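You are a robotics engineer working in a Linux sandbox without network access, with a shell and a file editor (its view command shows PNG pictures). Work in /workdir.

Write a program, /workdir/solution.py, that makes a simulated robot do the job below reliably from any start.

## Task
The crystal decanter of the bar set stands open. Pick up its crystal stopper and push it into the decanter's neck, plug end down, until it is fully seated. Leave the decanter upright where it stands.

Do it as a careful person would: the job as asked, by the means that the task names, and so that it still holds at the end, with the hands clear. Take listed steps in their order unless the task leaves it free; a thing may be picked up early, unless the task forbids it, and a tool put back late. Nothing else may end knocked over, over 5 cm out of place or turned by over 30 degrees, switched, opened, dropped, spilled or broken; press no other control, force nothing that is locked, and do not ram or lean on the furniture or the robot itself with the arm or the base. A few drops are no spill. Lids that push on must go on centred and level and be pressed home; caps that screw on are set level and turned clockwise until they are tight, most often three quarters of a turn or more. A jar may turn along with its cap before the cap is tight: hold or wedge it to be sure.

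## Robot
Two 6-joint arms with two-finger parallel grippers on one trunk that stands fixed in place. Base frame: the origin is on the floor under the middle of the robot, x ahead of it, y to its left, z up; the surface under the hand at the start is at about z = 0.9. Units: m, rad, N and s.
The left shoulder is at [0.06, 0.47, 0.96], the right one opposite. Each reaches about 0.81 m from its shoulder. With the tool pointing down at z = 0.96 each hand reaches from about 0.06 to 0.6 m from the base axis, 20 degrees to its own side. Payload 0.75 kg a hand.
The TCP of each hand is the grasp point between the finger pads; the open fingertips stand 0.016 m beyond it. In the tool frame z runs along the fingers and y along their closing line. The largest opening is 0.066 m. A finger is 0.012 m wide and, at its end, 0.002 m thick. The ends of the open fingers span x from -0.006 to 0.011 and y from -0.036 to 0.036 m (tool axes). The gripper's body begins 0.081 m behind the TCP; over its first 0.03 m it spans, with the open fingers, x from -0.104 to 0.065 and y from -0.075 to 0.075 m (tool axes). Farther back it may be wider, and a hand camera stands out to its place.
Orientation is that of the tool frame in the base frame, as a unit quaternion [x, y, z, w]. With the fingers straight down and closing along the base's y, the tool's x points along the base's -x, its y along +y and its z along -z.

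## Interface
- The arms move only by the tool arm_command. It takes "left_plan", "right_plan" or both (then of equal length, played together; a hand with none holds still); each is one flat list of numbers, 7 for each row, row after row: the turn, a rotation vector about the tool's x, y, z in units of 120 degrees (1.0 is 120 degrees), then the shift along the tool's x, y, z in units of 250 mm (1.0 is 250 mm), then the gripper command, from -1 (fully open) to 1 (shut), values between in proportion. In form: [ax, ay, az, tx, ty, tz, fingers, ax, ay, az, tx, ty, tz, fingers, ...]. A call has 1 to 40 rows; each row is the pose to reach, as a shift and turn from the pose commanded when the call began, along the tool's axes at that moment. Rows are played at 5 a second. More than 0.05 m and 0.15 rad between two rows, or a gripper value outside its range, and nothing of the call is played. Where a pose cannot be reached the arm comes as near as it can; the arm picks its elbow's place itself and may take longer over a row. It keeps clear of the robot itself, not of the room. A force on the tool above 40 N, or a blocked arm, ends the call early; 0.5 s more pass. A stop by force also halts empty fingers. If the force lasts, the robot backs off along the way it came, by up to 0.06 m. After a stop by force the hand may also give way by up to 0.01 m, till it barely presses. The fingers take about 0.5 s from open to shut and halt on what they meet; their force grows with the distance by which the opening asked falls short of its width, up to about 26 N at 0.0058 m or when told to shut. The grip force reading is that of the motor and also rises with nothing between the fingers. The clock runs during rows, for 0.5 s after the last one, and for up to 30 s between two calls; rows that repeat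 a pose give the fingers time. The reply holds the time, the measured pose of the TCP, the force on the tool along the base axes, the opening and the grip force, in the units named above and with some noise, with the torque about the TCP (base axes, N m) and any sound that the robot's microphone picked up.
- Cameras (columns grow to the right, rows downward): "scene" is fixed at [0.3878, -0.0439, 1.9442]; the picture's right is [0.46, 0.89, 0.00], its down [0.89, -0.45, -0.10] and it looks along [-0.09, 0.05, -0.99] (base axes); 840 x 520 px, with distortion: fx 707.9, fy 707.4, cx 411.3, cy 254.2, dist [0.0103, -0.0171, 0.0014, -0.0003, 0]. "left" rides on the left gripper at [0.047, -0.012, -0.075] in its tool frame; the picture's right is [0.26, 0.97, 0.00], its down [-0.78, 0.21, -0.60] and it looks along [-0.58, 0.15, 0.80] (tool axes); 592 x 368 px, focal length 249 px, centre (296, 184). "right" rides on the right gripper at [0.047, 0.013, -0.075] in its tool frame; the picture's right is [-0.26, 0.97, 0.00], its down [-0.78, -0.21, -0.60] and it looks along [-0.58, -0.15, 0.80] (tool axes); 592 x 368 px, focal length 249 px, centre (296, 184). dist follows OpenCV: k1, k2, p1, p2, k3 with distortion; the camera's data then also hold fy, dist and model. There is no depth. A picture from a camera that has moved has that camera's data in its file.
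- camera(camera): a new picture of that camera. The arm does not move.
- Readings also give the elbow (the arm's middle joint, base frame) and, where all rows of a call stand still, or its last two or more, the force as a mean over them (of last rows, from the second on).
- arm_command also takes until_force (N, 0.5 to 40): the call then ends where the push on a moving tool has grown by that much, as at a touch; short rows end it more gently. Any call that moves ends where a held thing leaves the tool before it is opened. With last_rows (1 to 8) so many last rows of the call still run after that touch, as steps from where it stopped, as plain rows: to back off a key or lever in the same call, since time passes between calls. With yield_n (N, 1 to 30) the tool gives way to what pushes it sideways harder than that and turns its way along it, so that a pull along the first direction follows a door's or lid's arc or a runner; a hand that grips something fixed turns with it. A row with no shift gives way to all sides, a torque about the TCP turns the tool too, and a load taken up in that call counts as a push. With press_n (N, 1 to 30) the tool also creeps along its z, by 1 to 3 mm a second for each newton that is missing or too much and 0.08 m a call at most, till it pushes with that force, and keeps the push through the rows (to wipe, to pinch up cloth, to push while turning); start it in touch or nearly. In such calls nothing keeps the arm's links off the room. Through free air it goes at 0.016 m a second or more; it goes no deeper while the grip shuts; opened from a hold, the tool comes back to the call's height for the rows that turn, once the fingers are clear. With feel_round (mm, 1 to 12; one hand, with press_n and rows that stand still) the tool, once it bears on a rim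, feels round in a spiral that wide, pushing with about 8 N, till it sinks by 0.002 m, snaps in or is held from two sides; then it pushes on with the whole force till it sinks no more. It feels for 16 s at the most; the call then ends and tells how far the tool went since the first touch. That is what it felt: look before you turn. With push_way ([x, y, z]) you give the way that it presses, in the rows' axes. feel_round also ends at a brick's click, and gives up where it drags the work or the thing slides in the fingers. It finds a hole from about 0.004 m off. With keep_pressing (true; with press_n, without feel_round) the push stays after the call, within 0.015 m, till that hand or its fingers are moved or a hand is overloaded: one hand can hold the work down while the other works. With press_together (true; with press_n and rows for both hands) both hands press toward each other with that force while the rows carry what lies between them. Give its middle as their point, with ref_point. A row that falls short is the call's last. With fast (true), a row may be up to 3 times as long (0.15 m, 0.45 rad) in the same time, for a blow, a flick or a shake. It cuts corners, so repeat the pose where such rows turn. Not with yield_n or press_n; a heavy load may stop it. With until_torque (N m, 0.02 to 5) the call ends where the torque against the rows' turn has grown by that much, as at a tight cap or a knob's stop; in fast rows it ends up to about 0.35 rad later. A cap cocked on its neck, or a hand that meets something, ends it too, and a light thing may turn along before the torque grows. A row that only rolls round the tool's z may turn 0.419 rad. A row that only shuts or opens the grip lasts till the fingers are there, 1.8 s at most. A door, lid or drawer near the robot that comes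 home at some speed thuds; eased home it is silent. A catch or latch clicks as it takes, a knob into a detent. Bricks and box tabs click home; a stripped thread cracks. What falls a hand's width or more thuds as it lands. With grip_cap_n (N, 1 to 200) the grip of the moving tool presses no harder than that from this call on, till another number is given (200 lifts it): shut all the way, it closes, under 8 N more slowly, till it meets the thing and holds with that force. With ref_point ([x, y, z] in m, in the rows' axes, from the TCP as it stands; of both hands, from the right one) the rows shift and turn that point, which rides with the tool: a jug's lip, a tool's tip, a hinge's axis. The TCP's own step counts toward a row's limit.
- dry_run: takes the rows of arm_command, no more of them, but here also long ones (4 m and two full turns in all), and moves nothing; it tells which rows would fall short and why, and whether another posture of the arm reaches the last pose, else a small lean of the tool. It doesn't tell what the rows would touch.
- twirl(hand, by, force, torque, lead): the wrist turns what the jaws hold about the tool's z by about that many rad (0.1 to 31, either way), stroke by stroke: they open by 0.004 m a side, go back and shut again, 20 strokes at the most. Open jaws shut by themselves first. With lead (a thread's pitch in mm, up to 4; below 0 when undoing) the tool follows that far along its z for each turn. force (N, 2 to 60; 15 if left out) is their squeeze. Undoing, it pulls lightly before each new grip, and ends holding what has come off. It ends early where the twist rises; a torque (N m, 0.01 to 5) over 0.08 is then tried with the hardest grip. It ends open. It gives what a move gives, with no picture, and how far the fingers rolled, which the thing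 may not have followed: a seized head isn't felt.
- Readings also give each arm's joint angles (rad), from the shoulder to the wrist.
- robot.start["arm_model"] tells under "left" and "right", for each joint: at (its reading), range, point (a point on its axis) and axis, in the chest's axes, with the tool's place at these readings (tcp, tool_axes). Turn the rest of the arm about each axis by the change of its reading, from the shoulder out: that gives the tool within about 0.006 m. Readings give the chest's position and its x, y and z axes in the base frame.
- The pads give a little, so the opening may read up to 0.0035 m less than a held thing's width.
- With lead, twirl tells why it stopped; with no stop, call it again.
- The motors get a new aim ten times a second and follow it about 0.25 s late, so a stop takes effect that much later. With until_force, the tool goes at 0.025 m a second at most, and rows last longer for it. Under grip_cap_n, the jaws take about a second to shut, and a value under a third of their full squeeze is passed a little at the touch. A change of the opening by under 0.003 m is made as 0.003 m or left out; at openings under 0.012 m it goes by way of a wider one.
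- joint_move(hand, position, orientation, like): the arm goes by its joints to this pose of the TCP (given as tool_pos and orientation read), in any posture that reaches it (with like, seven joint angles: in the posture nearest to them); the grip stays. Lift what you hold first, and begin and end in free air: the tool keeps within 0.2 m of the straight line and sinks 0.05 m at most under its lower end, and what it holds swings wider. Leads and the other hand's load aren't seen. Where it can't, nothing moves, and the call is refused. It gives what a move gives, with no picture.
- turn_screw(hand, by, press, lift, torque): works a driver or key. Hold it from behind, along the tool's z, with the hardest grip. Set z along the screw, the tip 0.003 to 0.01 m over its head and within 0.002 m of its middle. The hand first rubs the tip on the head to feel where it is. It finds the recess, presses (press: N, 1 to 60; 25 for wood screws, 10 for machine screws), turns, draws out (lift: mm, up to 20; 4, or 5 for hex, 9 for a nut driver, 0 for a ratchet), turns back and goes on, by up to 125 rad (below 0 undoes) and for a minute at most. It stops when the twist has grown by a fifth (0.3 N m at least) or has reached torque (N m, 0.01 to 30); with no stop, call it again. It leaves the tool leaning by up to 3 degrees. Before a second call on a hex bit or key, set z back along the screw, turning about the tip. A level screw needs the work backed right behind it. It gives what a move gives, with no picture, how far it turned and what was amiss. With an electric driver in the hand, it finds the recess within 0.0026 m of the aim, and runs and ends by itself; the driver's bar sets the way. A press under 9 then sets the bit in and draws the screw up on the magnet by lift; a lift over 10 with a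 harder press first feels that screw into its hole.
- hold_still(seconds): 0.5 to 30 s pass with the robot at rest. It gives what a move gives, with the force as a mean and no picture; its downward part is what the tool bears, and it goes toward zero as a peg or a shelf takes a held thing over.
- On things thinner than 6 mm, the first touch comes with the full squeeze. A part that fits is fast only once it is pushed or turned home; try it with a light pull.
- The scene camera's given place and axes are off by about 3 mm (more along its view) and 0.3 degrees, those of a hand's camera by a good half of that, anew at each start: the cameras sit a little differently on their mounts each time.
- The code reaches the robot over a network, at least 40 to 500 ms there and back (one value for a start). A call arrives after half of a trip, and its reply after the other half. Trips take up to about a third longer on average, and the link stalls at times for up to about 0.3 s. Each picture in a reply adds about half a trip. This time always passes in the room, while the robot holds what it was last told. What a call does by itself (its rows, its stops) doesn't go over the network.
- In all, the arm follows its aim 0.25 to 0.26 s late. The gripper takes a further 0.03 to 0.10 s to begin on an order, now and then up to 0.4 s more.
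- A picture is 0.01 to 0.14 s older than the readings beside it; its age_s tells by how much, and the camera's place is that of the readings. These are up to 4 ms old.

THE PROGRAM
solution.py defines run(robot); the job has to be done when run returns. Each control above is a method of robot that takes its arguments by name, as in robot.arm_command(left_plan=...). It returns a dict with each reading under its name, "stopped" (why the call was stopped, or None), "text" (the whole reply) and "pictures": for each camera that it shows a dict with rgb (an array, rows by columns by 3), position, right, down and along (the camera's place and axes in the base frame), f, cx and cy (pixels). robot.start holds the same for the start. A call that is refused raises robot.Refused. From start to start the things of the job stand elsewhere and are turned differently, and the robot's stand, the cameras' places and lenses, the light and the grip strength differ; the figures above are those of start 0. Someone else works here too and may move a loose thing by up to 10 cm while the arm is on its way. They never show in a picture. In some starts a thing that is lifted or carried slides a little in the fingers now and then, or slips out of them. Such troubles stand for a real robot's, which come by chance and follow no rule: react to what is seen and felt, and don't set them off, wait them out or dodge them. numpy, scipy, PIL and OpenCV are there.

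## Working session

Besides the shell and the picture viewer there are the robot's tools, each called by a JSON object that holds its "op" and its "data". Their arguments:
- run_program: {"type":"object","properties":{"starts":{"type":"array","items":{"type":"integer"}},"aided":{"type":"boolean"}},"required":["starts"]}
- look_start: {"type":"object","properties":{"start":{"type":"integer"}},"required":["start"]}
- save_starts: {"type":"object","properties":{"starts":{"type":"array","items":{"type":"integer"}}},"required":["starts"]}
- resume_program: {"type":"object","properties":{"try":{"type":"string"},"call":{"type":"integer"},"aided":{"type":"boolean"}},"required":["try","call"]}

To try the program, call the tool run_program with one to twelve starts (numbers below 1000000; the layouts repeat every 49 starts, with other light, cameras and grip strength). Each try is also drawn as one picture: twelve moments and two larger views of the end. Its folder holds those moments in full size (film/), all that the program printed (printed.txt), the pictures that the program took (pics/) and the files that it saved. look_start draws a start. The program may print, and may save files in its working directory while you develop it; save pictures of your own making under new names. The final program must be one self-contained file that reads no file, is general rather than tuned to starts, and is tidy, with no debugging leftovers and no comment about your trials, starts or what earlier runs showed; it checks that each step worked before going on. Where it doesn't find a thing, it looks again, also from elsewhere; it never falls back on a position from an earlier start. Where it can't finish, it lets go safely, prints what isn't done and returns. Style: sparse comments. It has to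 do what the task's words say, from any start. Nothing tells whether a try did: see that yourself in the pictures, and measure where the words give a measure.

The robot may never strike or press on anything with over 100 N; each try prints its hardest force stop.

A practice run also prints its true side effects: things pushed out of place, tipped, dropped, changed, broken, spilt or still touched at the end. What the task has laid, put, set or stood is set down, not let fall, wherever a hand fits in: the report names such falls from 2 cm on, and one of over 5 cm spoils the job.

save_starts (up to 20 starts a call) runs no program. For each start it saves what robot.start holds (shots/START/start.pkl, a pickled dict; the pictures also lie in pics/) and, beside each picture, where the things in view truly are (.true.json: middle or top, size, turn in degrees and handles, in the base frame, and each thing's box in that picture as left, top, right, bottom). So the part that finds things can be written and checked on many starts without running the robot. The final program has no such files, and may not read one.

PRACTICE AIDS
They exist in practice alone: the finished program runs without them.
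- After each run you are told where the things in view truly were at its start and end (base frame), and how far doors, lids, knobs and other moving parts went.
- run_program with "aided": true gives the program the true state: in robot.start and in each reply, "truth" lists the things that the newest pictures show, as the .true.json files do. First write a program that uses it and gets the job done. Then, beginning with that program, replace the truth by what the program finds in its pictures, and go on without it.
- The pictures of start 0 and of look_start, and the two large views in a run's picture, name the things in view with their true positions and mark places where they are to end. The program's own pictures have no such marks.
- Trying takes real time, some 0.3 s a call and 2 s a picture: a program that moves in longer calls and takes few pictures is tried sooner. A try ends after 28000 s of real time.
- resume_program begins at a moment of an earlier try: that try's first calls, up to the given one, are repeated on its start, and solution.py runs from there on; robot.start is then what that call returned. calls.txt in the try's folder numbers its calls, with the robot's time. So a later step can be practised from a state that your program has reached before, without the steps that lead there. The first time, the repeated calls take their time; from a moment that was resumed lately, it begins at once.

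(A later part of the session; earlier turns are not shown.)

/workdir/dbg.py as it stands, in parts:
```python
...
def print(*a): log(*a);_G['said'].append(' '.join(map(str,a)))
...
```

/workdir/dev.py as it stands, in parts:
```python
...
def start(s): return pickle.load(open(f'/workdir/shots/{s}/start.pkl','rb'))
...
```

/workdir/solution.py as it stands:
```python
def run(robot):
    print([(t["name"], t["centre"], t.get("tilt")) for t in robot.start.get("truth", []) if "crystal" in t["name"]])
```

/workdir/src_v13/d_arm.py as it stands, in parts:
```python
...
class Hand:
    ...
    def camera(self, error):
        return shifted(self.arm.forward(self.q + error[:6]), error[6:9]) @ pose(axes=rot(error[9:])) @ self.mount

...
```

View /workdir/pics/a.jpg

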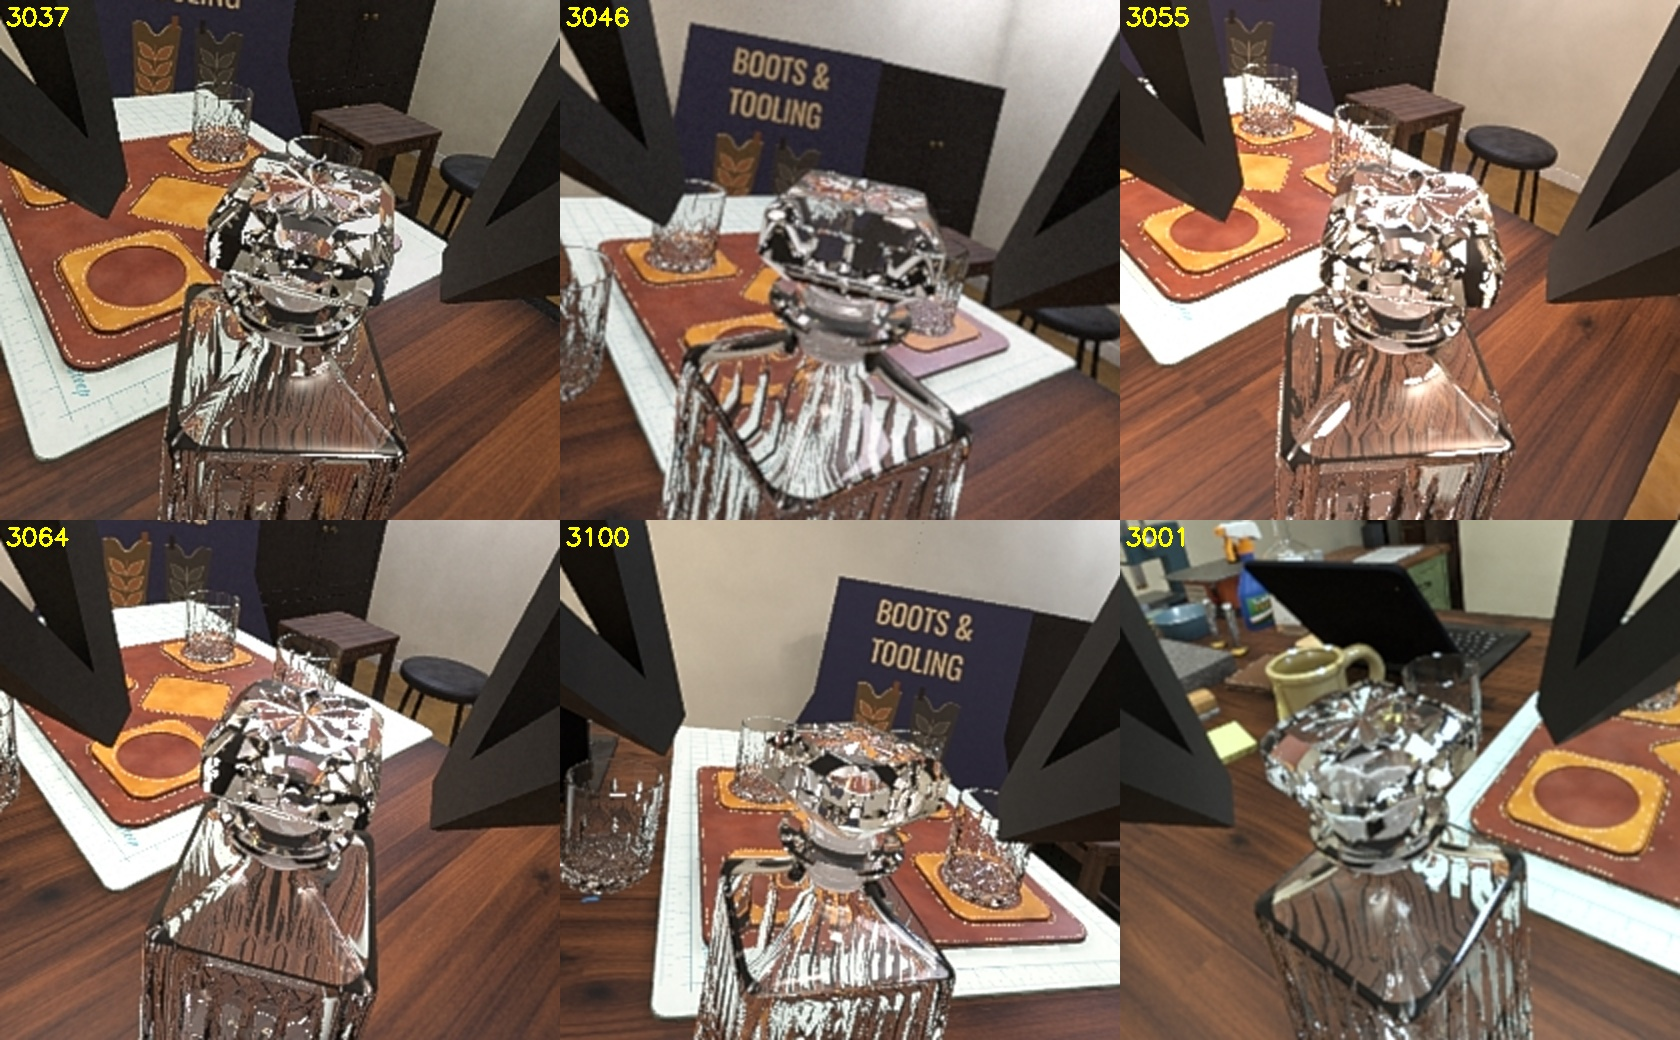

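{"op": "resume_program", "data": {"try": "runs/064_start3037", "call": 40, "aided": true}}

```text
start 3037: the program ran to its end; ended at 73 s after 0 calls; force stops 0; side effects: none; picture: runs/065_start3037/film.png
truly, at the start (base frame, m): crystal decanter middle [0.446, 0.021, 0.994], turned 57.0 degrees; crystal stopper middle [0.43, 0.2, 0.932], turned -90.0 degrees
truly, at the end (base frame, m): crystal decanter middle [0.446, 0.021, 0.994], turned 57.0 degrees; crystal stopper middle [0.446, 0.021, 1.099], turned -50.0 degrees; leather coaster middle [0.681, -0.017, 0.911], turned -90.0 degrees; stoneware mug middle [0.682, 0.293, 0.955], turned -90.0 degrees; cut glass tumbler middle [0.722, 0.151, 0.947], turned -82.0 degrees
truly, parts that move: tablet lid turns from 0 (shut) to 126 (open) degrees: 126.5 at the start, 126.5 to 126.5 on the way, 126.5 at the end
[('crystal decanter', [0.446, 0.021, 0.994], 0), ('crystal stopper', [0.446, 0.021, 1.099], 0)]
```

{"op": "resume_program", "data": {"try": "runs/064_start3046", "call": 132, "aided": true}}

```text
start 3046: the program ran to its end; ended at 267 s after 0 calls; force stops 0; side effects: none; picture: runs/066_start3046/film.png
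truly, at the start (base frame, m): crystal decanter middle [0.468, 0.046, 0.994], turned -91.0 degrees; crystal stopper middle [0.43, 0.15, 0.932], turned -90.0 degrees; sticky notes middle [0.585, 0.355, 0.905], turned -108.0 degrees
truly, at the end (base frame, m): crystal decanter middle [0.468, 0.046, 0.994], turned -92.0 degrees; crystal stopper middle [0.468, 0.046, 1.099], turned 135.0 degrees; stoneware mug middle [0.682, 0.243, 0.955], turned -90.0 degrees; cut glass tumbler middle [0.722, 0.101, 0.947], turned -82.0 degrees; leather coaster middle [0.681, -0.067, 0.911], turned -90.0 degrees; tablet lid middle [0.793, 0.272, 1.013], turned to 126.5 degrees (shut 0.0, open 126.0)
truly, parts that move: tablet lid turns from 0 (shut) to 126 (open) degrees: 126.5 at the start, 126.5 to 126.5 on the way, 126.5 at the end
[('crystal decanter', [0.468, 0.046, 0.994], 0), ('crystal stopper', [0.468, 0.046, 1.099], 0)]
```

{"op": "resume_program", "data": {"try": "runs/064_start3055", "call": 37, "aided": true}}

```text
start 3055: the program ran to its end; ended at 67 s after 0 calls; force stops 0; side effects: none; picture: runs/067_start3055/film.png
truly, at the start (base frame, m): crystal decanter middle [0.317, 0.031, 0.994], turned -128.0 degrees; crystal stopper middle [0.38, 0.15, 0.932], turned -90.0 degrees; sticky notes middle [0.535, 0.355, 0.905], turned -108.0 degrees; stoneware mug middle [0.632, 0.243, 0.955], turned -90.0 degrees; cut glass tumbler middle [0.628, -0.274, 0.958], turned -69.0 degrees
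truly, at the end (base frame, m): crystal decanter middle [0.317, 0.031, 0.994], turned -129.0 degrees; crystal stopper middle [0.317, 0.031, 1.099], turned -49.0 degrees; stoneware mug middle [0.632, 0.243, 0.955], turned -90.0 degrees; cut glass tumbler middle [0.628, -0.274, 0.958], turned -69.0 degrees
truly, parts that move: tablet lid turns from 0 (shut) to 126 (open) degrees: 126.5 at the start, 126.5 to 126.5 on the way, 126.5 at the end
[('crystal decanter', [0.317, 0.031, 0.994], 0), ('crystal stopper', [0.317, 0.031, 1.099], 0)]
```

{"op": "resume_program", "data": {"try": "runs/064_start3064", "call": 41, "aided": true}}

```text
start 3064: the program ran to its end; ended at 72 s after 0 calls; force stops 0; side effects: none; picture: runs/068_start3064/film.png
truly, at the start (base frame, m): crystal decanter middle [0.401, -0.005, 0.994], turned -142.0 degrees; felt buffing block middle [0.625, 0.415, 0.916], turned -15.0 degrees; sticky notes middle [0.585, 0.305, 0.905], turned -108.0 degrees; crystal stopper middle [0.43, 0.1, 0.932], turned -90.0 degrees
truly, at the end (base frame, m): crystal decanter middle [0.401, -0.005, 0.994], turned -142.0 degrees; crystal stopper middle [0.401, -0.005, 1.099], turned -56.0 degrees; stoneware mug middle [0.682, 0.193, 0.955], turned -90.0 degrees; cut glass tumbler middle [0.722, 0.051, 0.947], turned -82.0 degrees
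truly, parts that move: tablet lid turns from 0 (shut) to 126 (open) degrees: 126.5 at the start, 126.5 to 126.5 on the way, 126.5 at the end
[('crystal decanter', [0.401, -0.005, 0.994], 0), ('crystal stopper', [0.401, -0.005, 1.099], 0)]
```

{"op": "resume_program", "data": {"try": "runs/064_start3100", "call": 47, "aided": true}}

```text
start 3100: the program ran to its end; ended at 82 s after 0 calls; force stops 0; side effects: none; picture: runs/069_start3100/film.png
truly, at the start (base frame, m): crystal decanter middle [0.456, -0.017, 0.994], turned -88.0 degrees; crystal stopper middle [0.43, 0.15, 0.932], turned -90.0 degrees
truly, at the end (base frame, m): crystal decanter middle [0.456, -0.017, 0.994], turned -88.0 degrees; crystal stopper middle [0.456, -0.017, 1.099], turned -154.0 degrees; leather coaster middle [0.681, -0.067, 0.911], turned -90.0 degrees; stoneware mug middle [0.682, 0.243, 0.955], turned -90.0 degrees
truly, parts that move: tablet lid turns from 0 (shut) to 126 (open) degrees: 126.5 at the start, 126.5 to 126.5 on the way, 126.5 at the end
[('crystal decanter', [0.456, -0.017, 0.994], 0), ('crystal stopper', [0.456, -0.017, 1.099], 0)]
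```

```bash
cd /workdir && cp final_v3.py solution.py && cmp solution.py runs/064_start3001/solution.py && echo same
```

```text
same
```

{"op": "run_program", "data": {"starts": [71003,82116,93229,104342,215455,326568,437681,548794,659907,761020,872133,983246]}}

```text
start 71003: the program ran to its end; ended at 120 s after 69 calls; force stops 0; side effects: none; picture: runs/070_start71003/film.png
truly, at the start (base frame, m): crystal decanter middle [0.48, -0.137, 0.994], turned -29.0 degrees; crystal stopper middle [0.48, 0.2, 0.932], turned -90.0 degrees
truly, at the end (base frame, m): crystal decanter middle [0.48, -0.137, 0.994], turned -29.0 degrees; crystal stopper middle [0.48, -0.137, 1.099], turned -155.0 degrees
truly, parts that move: tablet lid turns from 0 (shut) to 126 (open) degrees: 126.5 at the start, 126.5 to 126.5 on the way, 126.5 at the end
The stopper is seated.

start 82116: the program ran to its end; ended at 316 s after 160 calls; force stops 0; side effects: none; picture: runs/070_start82116/film.png
truly, at the start (base frame, m): crystal decanter middle [0.462, -0.022, 0.994], turned -8.0 degrees; crystal stopper middle [0.43, 0.1, 0.932], turned -90.0 degrees
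truly, at the end (base frame, m): crystal decanter middle [0.462, -0.022, 0.994], turned -8.0 degrees
truly, parts that move: tablet lid turns from 0 (shut) to 126 (open) degrees: 126.5 at the start, 126.5 to 126.5 on the way, 126.5 at the end
Trouble: the stopper slipped out of the fingers.
Trouble: the stopper slipped out of the fingers.
Trouble: the stopper slid in the fingers.
The stopper is seated.

start 93229: the program ran to its end; ended at 289 s after 155 calls; force stops 0; side effects: none; picture: runs/070_start93229/film.png
truly, at the start (base frame, m): crystal decanter middle [0.503, -0.18, 0.994], turned 8.0 degrees; crystal stopper middle [0.48, 0.1, 0.932], turned -90.0 degrees
truly, at the end (base frame, m): crystal decanter middle [0.503, -0.18, 0.994], turned 8.0 degrees; crystal stopper middle [0.503, -0.18, 1.099], turned -145.0 degrees
truly, parts that move: tablet lid turns from 0 (shut) to 126 (open) degrees: 126.5 at the start, 126.5 to 126.5 on the way, 126.5 at the end
Trouble: the stopper slipped out of the fingers.
The stopper is seated.

start 104342: the program ran to its end; ended at 400 s after 166 calls; force stops 0; side effects: none; picture: runs/070_start104342/film.png
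truly, at the start (base frame, m): crystal decanter middle [0.446, -0.105, 0.994], turned 105.0 degrees; crystal stopper middle [0.38, 0.2, 0.932], turned -90.0 degrees; sticky notes middle [0.535, 0.405, 0.905], turned -108.0 degrees; felt buffing block middle [0.575, 0.515, 0.916], turned -15.0 degrees; stoneware mug middle [0.632, 0.293, 0.955], turned -90.0 degrees
truly, at the end (base frame, m): crystal decanter middle [0.446, -0.105, 0.994], turned 105.0 degrees; sticky notes middle [0.535, 0.405, 0.905], turned -108.0 degrees; crystal stopper middle [0.446, -0.105, 1.099], turned 34.0 degrees; felt buffing block middle [0.575, 0.515, 0.916], turned -15.0 degrees
truly, parts that move: tablet lid turns from 0 (shut) to 126 (open) degrees: 126.5 at the start, 126.5 to 126.5 on the way, 126.5 at the end
Trouble: the stopper slid in the fingers.
Trouble: the stopper slipped out of the fingers.
The stopper is seated.

start 215455: the program ran to its end; ended at 126 s after 67 calls; force stops 0; side effects: none; picture: runs/070_start215455/film.png
truly, at the start (base frame, m): crystal decanter middle [0.48, -0.137, 0.994], turned -29.0 degrees; crystal stopper middle [0.48, 0.2, 0.932], turned -90.0 degrees; sticky notes middle [0.635, 0.405, 0.905], turned -108.0 degrees; felt buffing block middle [0.675, 0.515, 0.916], turned -15.0 degrees
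truly, at the end (base frame, m): crystal decanter middle [0.48, -0.137, 0.994], turned -29.0 degrees; crystal stopper middle [0.48, -0.137, 1.099], turned -155.0 degrees
truly, parts that move: tablet lid turns from 0 (shut) to 126 (open) degrees: 126.5 at the start, 126.5 to 126.5 on the way, 126.5 at the end
The stopper is seated.

start 326568: the program ran to its end; ended at 102 s after 45 calls; force stops 0; side effects: none; picture: runs/070_start326568/film.png
truly, at the start (base frame, m): crystal decanter middle [0.456, -0.205, 0.994], turned 5.0 degrees; crystal stopper middle [0.43, 0.1, 0.932], turned -90.0 degrees; felt buffing block middle [0.625, 0.415, 0.916], turned -15.0 degrees; sticky notes middle [0.585, 0.305, 0.905], turned -108.0 degrees
truly, at the end (base frame, m): crystal decanter middle [0.456, -0.205, 0.994], turned 4.0 degrees; crystal stopper middle [0.456, -0.205, 1.099], turned -105.0 degrees
truly, parts that move: tablet lid turns from 0 (shut) to 126 (open) degrees: 126.5 at the start, 126.5 to 126.5 on the way, 126.5 at the end
The stopper is seated.

start 437681: the program ran to its end; ended at 94 s after 45 calls; force stops 0; side effects: none; picture: runs/070_start437681/film.png
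truly, at the start (base frame, m): crystal decanter middle [0.456, -0.017, 0.994], turned -88.0 degrees; sticky notes middle [0.585, 0.355, 0.905], turned -108.0 degrees; felt buffing block middle [0.625, 0.465, 0.916], turned -15.0 degrees; crystal stopper middle [0.43, 0.15, 0.932], turned -90.0 degrees
truly, at the end (base frame, m): crystal decanter middle [0.456, -0.017, 0.994], turned -88.0 degrees; sticky notes middle [0.585, 0.355, 0.905], turned -108.0 degrees
truly, parts that move: tablet lid turns from 0 (shut) to 126 (open) degrees: 126.5 at the start, 126.5 to 126.5 on the way, 126.5 at the end
The stopper is seated.

start 548794: the program ran to its end; ended at 269 s after 121 calls; force stops 0; side effects: none; picture: runs/070_start548794/film.png
truly, at the start (base frame, m): crystal decanter middle [0.434, -0.085, 0.994], turned -3.0 degrees; crystal stopper middle [0.43, 0.1, 0.932], turned -90.0 degrees; felt buffing block middle [0.625, 0.415, 0.916], turned -15.0 degrees; sticky notes middle [0.585, 0.305, 0.905], turned -108.0 degrees
truly, at the end (base frame, m): crystal decanter middle [0.434, -0.085, 0.994], turned -2.0 degrees; crystal stopper middle [0.434, -0.085, 1.099], turned -69.0 degrees; felt buffing block middle [0.625, 0.415, 0.916], turned -15.0 degrees
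truly, parts that move: tablet lid turns from 0 (shut) to 126 (open) degrees: 126.5 at the start, 126.5 to 126.5 on the way, 126.5 at the end
Trouble: the stopper slipped out of the fingers.
Trouble: the stopper slipped out of the fingers.
The stopper is seated.

start 659907: the program ran to its end; ended at 141 s after 73 calls; force stops 0; side effects: none; picture: runs/070_start659907/film.png
truly, at the start (base frame, m): crystal decanter middle [0.446, -0.082, 0.994], turned -115.0 degrees; crystal stopper middle [0.48, 0.2, 0.932], turned -90.0 degrees
truly, at the end (base frame, m): crystal decanter middle [0.446, -0.082, 0.994], turned -116.0 degrees; crystal stopper middle [0.446, -0.082, 1.099], turned -115.0 degrees
truly, parts that move: tablet lid turns from 0 (shut) to 126 (open) degrees: 126.5 at the start, 126.5 to 126.5 on the way, 126.5 at the end
The stopper is seated.

start 761020: the program ran to its end; ended at 106 s after 46 calls; force stops 0; side effects: none; picture: runs/070_start761020/film.png
truly, at the start (base frame, m): crystal decanter middle [0.37, -0.059, 0.994], turned 14.0 degrees; crystal stopper middle [0.43, 0.15, 0.932], turned -90.0 degrees
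truly, at the end (base frame, m): crystal decanter middle [0.37, -0.059, 0.994], turned 14.0 degrees; crystal stopper middle [0.37, -0.059, 1.099], turned -59.0 degrees; sticky notes middle [0.585, 0.355, 0.905], turned -108.0 degrees
truly, parts that move: tablet lid turns from 0 (shut) to 126 (open) degrees: 126.5 at the start, 126.5 to 126.5 on the way, 126.5 at the end
The stopper is seated.

start 872133: the program ran to its end; ended at 133 s after 72 calls; force stops 0; side effects: none; picture: runs/070_start872133/film.png
truly, at the start (base frame, m): crystal decanter middle [0.503, -0.18, 0.994], turned 8.0 degrees; crystal stopper middle [0.48, 0.1, 0.932], turned -90.0 degrees
truly, at the end (base frame, m): crystal decanter middle [0.503, -0.18, 0.994], turned 8.0 degrees; crystal stopper middle [0.503, -0.18, 1.099], turned -165.0 degrees
truly, parts that move: tablet lid turns from 0 (shut) to 126 (open) degrees: 126.5 at the start, 126.5 to 126.5 on the way, 126.5 at the end
The stopper is seated.

start 983246: the program ran to its end; ended at 138 s after 72 calls; force stops 0; side effects: none; picture: runs/070_start983246/film.png
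truly, at the start (base frame, m): crystal decanter middle [0.422, -0.058, 0.994], turned 88.0 degrees; sticky notes middle [0.585, 0.355, 0.905], turned -108.0 degrees; felt buffing block middle [0.625, 0.465, 0.916], turned -15.0 degrees; crystal stopper middle [0.43, 0.15, 0.932], turned -90.0 degrees
truly, at the end (base frame, m): crystal decanter middle [0.422, -0.058, 0.994], turned 87.0 degrees; crystal stopper middle [0.422, -0.058, 1.099], turned -31.0 degrees
truly, parts that move: tablet lid turns from 0 (shut) to 126 (open) degrees: 126.5 at the start, 126.5 to 126.5 on the way, 126.5 at the end
The stopper is seated.
```

```bash
cd /workdir && cmp solution.py final_v3.py && echo same && ls runs | tail -30 && ls runs/070_start82116 runs/070_start82116/pics | tail -40 && ls runs/070_start437681/pics | tail -20
```

```text
same
063_start712
064_start3001
064_start3010
064_start3019
064_start3028
064_start3037
064_start3046
064_start3055
064_start3064
064_start3073
064_start3082
064_start3091
064_start3100
065_start3037
066_start3046
067_start3055
068_start3064
069_start3100
070_start104342
070_start215455
070_start326568
070_start437681
070_start548794
070_start659907
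070_start71003
070_start761020
070_start82116
070_start872133
070_start93229
070_start983246
118_left.json
118_left.png
123_left.json
123_left.png
127_left.json
127_left.png
128_scene.json
128_scene.png
130_left.json
130_left.png
140_scene.json
140_scene.png
144_scene.json
144_scene.png
145_right.json
145_right.png
148_right.json
148_right.png
151_right.json
151_right.png
156_right.json
156_right.png
157_scene.json
157_scene.png
159_scene.json
159_scene.png
160_right.json
160_right.png
162_right.json
162_right.png
166_right.json
166_right.png
179_scene.json
179_scene.png
181_right.json
181_right.png
183_right.json
183_right.png
184_scene.json
184_scene.png
023_left.json
023_left.png
028_left.json
028_left.png
029_scene.json
029_scene.png
032_scene.json
032_scene.png
033_left.json
033_left.png
035_left.json
035_left.png
040_left.json
040_left.png
053_scene.json
053_scene.png
055_left.json
055_left.png
056_scene.json
056_scene.png
```

```bash
cd /workdir && tail -8 runs/070_start82116/calls.txt | cut -c1-200; echo; tail -8 runs/070_start437681/calls.txt | cut -c1-200; echo; cat runs/070_start82116/printed.txt; echo; cat runs/070_start437681/printed.txt
```

```text
153 304.0 s arm_command
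154 304.2 s camera
155 307.4 s arm_command
156 307.5 s camera
157 309.6 s arm_command
158 309.8 s camera
159 310.4 s camera
160 315.4 s arm_command

38 80.1 s arm_command
39 82.0 s arm_command
40 83.6 s arm_command
41 83.8 s camera
42 87.1 s arm_command
43 87.3 s camera
44 88.0 s camera
45 93.8 s arm_command

Trouble: the stopper slipped out of the fingers.
Trouble: the stopper slipped out of the fingers.
Trouble: the stopper slid in the fingers.
The stopper is seated.

The stopper is seated.
```

View /workdir/runs/070_start82116/pics/183_right.png

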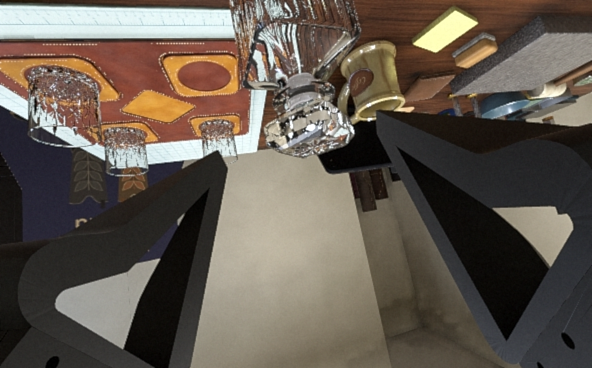

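View /workdir/runs/070_start437681/pics/055_left.png

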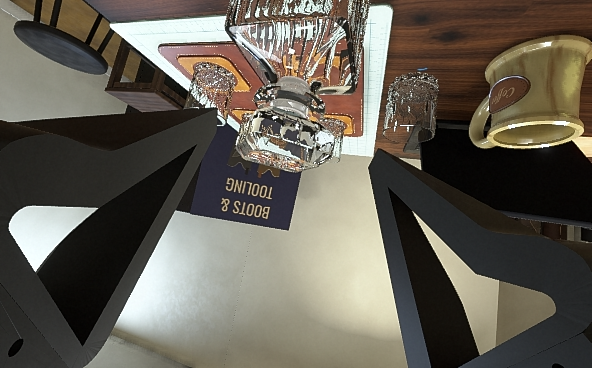

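```bash
cd /workdir && cat > solution.py <<'EOF'
def run(robot):
    for t in robot.start.get("truth", []) or []:
        print(t)
    for cam in ("left", "right", "scene"):
        r = robot.camera(camera=cam)
        for t in r.get("truth", []) or []:
            s = str(t)
            if "stopper" in s or "decanter" in s:
                print(cam, s[:300])
EOF
```

```text
(no output)
```

{"op": "resume_program", "data": {"try": "070_start437681", "call": 43, "aided": true}}

```text
start 437681: the program ran to its end; ended at 88 s after 3 calls; force stops 0; side effects: none; picture: runs/071_start437681/film.png
truly, at the start (base frame, m): crystal decanter middle [0.456, -0.017, 0.994], turned -88.0 degrees; sticky notes middle [0.585, 0.355, 0.905], turned -108.0 degrees; felt buffing block middle [0.625, 0.465, 0.916], turned -15.0 degrees; crystal stopper middle [0.43, 0.15, 0.932], turned -90.0 degrees
truly, at the end (base frame, m): crystal decanter middle [0.456, -0.017, 0.994], turned -88.0 degrees; crystal stopper middle [0.456, -0.017, 1.099], turned -40.0 degrees; leather coaster middle [0.681, -0.067, 0.911], turned -90.0 degrees; stoneware mug middle [0.682, 0.243, 0.955], turned -90.0 degrees; cut glass tumbler middle [0.722, 0.101, 0.947], turned -82.0 degrees
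truly, parts that move: tablet lid turns from 0 (shut) to 126 (open) degrees: 126.5 at the start, 126.5 to 126.5 on the way, 126.5 at the end
{'name': 'crystal decanter', 'centre': [0.456, -0.017, 0.994], 'size': [0.088, 0.088, 0.189], 'yaw': -88.0, 'tilt': 0, 'foot_top_z': [0.9, 1.089]}
{'name': 'crystal stopper', 'centre': [0.456, -0.017, 1.099], 'size': [0.061, 0.061, 0.064], 'yaw': -40.0, 'tilt': 0, 'foot_top_z': [1.067, 1.13]}
{'name': 'leather coaster', 'centre': [0.681, -0.067, 0.911], 'size': [0.114, 0.114, 0.006], 'yaw': -90.0, 'tilt': 0, 'foot_top_z': [0.908, 0.914]}
{'name': 'stoneware mug', 'centre': [0.682, 0.243, 0.955], 'size': [0.105, 0.15, 0.11], 'yaw': -90.0, 'tilt': 0, 'foot_top_z': [0.9, 1.01]}
{'name': 'cut glass tumbler', 'centre': [0.722, 0.101, 0.947], 'size': [0.082, 0.08, 0.094], 'yaw': -82.0, 'tilt': 0, 'foot_top_z': [0.9, 0.994]}
left {'name': 'crystal decanter', 'centre': [0.456, -0.017, 0.994], 'size': [0.088, 0.088, 0.189], 'yaw': -88.0, 'tilt': 0, 'foot_top_z': [0.9, 1.089]}
left {'name': 'crystal stopper', 'centre': [0.456, -0.017, 1.099], 'size': [0.061, 0.061, 0.064], 'yaw': -40.0, 'tilt': 0, 'foot_top_z': [1.067, 1.13]}
right {'name': 'crystal decanter', 'centre': [0.456, -0.017, 0.994], 'size': [0.088, 0.088, 0.189], 'yaw': -88.0, 'tilt': 0, 'foot_top_z': [0.9, 1.089]}
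right {'name': 'crystal stopper', 'centre': [0.456, -0.017, 1.099], 'size': [0.061, 0.061, 0.064], 'yaw': -40.0, 'tilt': 0, 'foot_top_z': [1.067, 1.13]}
scene {'name': 'crystal decanter', 'centre': [0.456, -0.017, 0.994], 'size': [0.088, 0.088, 0.189], 'yaw': -88.0, 'tilt': 0, 'foot_top_z': [0.9, 1.089]}
scene {'name': 'crystal stopper', 'centre': [0.456, -0.017, 1.099], 'size': [0.061, 0.061, 0.064], 'yaw': -40.0, 'tilt': 0, 'foot_top_z': [1.067, 1.13]}
```

{"op": "resume_program", "data": {"try": "070_start82116", "call": 158, "aided": true}}

```text
start 82116: the program ran to its end; ended at 311 s after 3 calls; force stops 0; side effects: none; picture: runs/072_start82116/film.png
truly, at the start (base frame, m): crystal decanter middle [0.462, -0.022, 0.994], turned -8.0 degrees; crystal stopper middle [0.43, 0.1, 0.932], turned -90.0 degrees
truly, at the end (base frame, m): crystal decanter middle [0.462, -0.022, 0.994], turned -8.0 degrees; crystal stopper middle [0.462, -0.022, 1.099], turned -136.0 degrees; leather coaster middle [0.681, -0.117, 0.911], turned -90.0 degrees
truly, parts that move: tablet lid turns from 0 (shut) to 126 (open) degrees: 126.5 at the start, 126.5 to 126.5 on the way, 126.5 at the end
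{'name': 'crystal decanter', 'centre': [0.462, -0.022, 0.994], 'size': [0.088, 0.088, 0.189], 'yaw': -8.0, 'tilt': 0, 'foot_top_z': [0.9, 1.089]}
{'name': 'crystal stopper', 'centre': [0.462, -0.022, 1.099], 'size': [0.061, 0.061, 0.064], 'yaw': -136.0, 'tilt': 0, 'foot_top_z': [1.067, 1.13]}
{'name': 'leather coaster', 'centre': [0.681, -0.117, 0.911], 'size': [0.114, 0.114, 0.006], 'yaw': -90.0, 'tilt': 0, 'foot_top_z': [0.908, 0.914]}
left {'name': 'crystal decanter', 'centre': [0.462, -0.022, 0.994], 'size': [0.088, 0.088, 0.189], 'yaw': -8.0, 'tilt': 0, 'foot_top_z': [0.9, 1.089]}
left {'name': 'crystal stopper', 'centre': [0.462, -0.022, 1.099], 'size': [0.061, 0.061, 0.064], 'yaw': -136.0, 'tilt': 0, 'foot_top_z': [1.067, 1.13]}
right {'name': 'crystal decanter', 'centre': [0.462, -0.022, 0.994], 'size': [0.088, 0.088, 0.189], 'yaw': -8.0, 'tilt': 0, 'foot_top_z': [0.9, 1.089]}
right {'name': 'crystal stopper', 'centre': [0.462, -0.022, 1.099], 'size': [0.061, 0.061, 0.064], 'yaw': -136.0, 'tilt': 0, 'foot_top_z': [1.067, 1.13]}
scene {'name': 'crystal decanter', 'centre': [0.462, -0.022, 0.994], 'size': [0.088, 0.088, 0.189], 'yaw': -8.0, 'tilt': 0, 'foot_top_z': [0.9, 1.089]}
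scene {'name': 'crystal stopper', 'centre': [0.462, -0.022, 1.099], 'size': [0.061, 0.061, 0.064], 'yaw': -136.0, 'tilt': 0, 'foot_top_z': [1.067, 1.13]}
```

```bash
cd /workdir && cp final_v3.py solution.py && cmp solution.py final_v3.py && wc -l solution.py && python3 -m py_compile solution.py && echo compiled && grep -nE "truth|open\(|pickle|imwrite|\.save\(|np\.load" solution.py; echo ---; grep -n "#" solution.py | head -40; echo ---; for d in runs/064_start* runs/070_start*; do echo "$d: $(grep -c 'slipped out' $d/printed.txt) out, $(grep -c 'slid in' $d/printed.txt) slid, $(tail -2 $d/printed.txt | tr -d '\n' | tail -c 40)"; done
```

```text
1419 solution.py
compiled
---
27:# ---------------------------------------------------------------- geometry
96:# Convex parts, with the origin in the middle of the foot.
113:# The outline of an open finger as the hand's camera sees it, in the tool frame.
128:# Upright; on its top; on the plug and an edge of the head; on a side of the head; on the plug and a corner.
132:# ---------------------------------------------------------------- vision
514:# ---------------------------------------------------------------- arms
518:# Half the dead band that friction gives each joint, and how far gravity lets each sink (rad).
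521:# Spread of the errors in the six joint readings, the arm's place and the camera's turn; their drift between looks.
524:# Spheres (x, y, z, radius) round an open finger, and round the gripper with its camera and the wrist.
697:        # The commanded pose can't be read, but in free air the arm rests within its dead band.
799:# ---------------------------------------------------------------- planning
806:# The stopper in the tool frame, for each angle between its axis and the fingers.
1035:        # Planning for the overhead pose leaves reach to spare for a hold that comes out a few degrees off.
1096:# ---------------------------------------------------------------- the job
1326:            # The plug rests on the lip, whose height tells how far off the lip is along the line of sight.
1342:        # A plug that has shot past its seat snaps into it on the way back.
---
runs/064_start3001: 0 out, 0 slid, The stopper is seated.
runs/064_start3010: 1 out, 3 slid, id in the fingers.The stopper is seated.
runs/064_start3019: 0 out, 0 slid, The stopper is seated.
runs/064_start3028: 0 out, 0 slid, The stopper is seated.
runs/064_start3037: 0 out, 0 slid, The stopper is seated.
runs/064_start3046: 1 out, 1 slid, id in the fingers.The stopper is seated.
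runs/064_start3055: 0 out, 0 slid, The stopper is seated.
runs/064_start3064: 0 out, 0 slid, The stopper is seated.
runs/064_start3073: 0 out, 0 slid, The stopper is seated.
runs/064_start3082: 0 out, 0 slid, The stopper is seated.
runs/064_start3091: 1 out, 0 slid, ut of the fingers.The stopper is seated.
runs/064_start3100: 0 out, 0 slid, The stopper is seated.
runs/070_start104342: 1 out, 1 slid, ut of the fingers.The stopper is seated.
runs/070_start215455: 0 out, 0 slid, The stopper is seated.
runs/070_start326568: 0 out, 0 slid, The stopper is seated.
runs/070_start437681: 0 out, 0 slid, The stopper is seated.
runs/070_start548794: 2 out, 0 slid, ut of the fingers.The stopper is seated.
runs/070_start659907: 0 out, 0 slid, The stopper is seated.
runs/070_start71003: 0 out, 0 slid, The stopper is seated.
runs/070_start761020: 0 out, 0 slid, The stopper is seated.
runs/070_start82116: 2 out, 1 slid, id in the fingers.The stopper is seated.
runs/070_start872133: 0 out, 0 slid, The stopper is seated.
runs/070_start93229: 1 out, 0 slid, ut of the fingers.The stopper is seated.
runs/070_start983246: 0 out, 0 slid, The stopper is seated.
```

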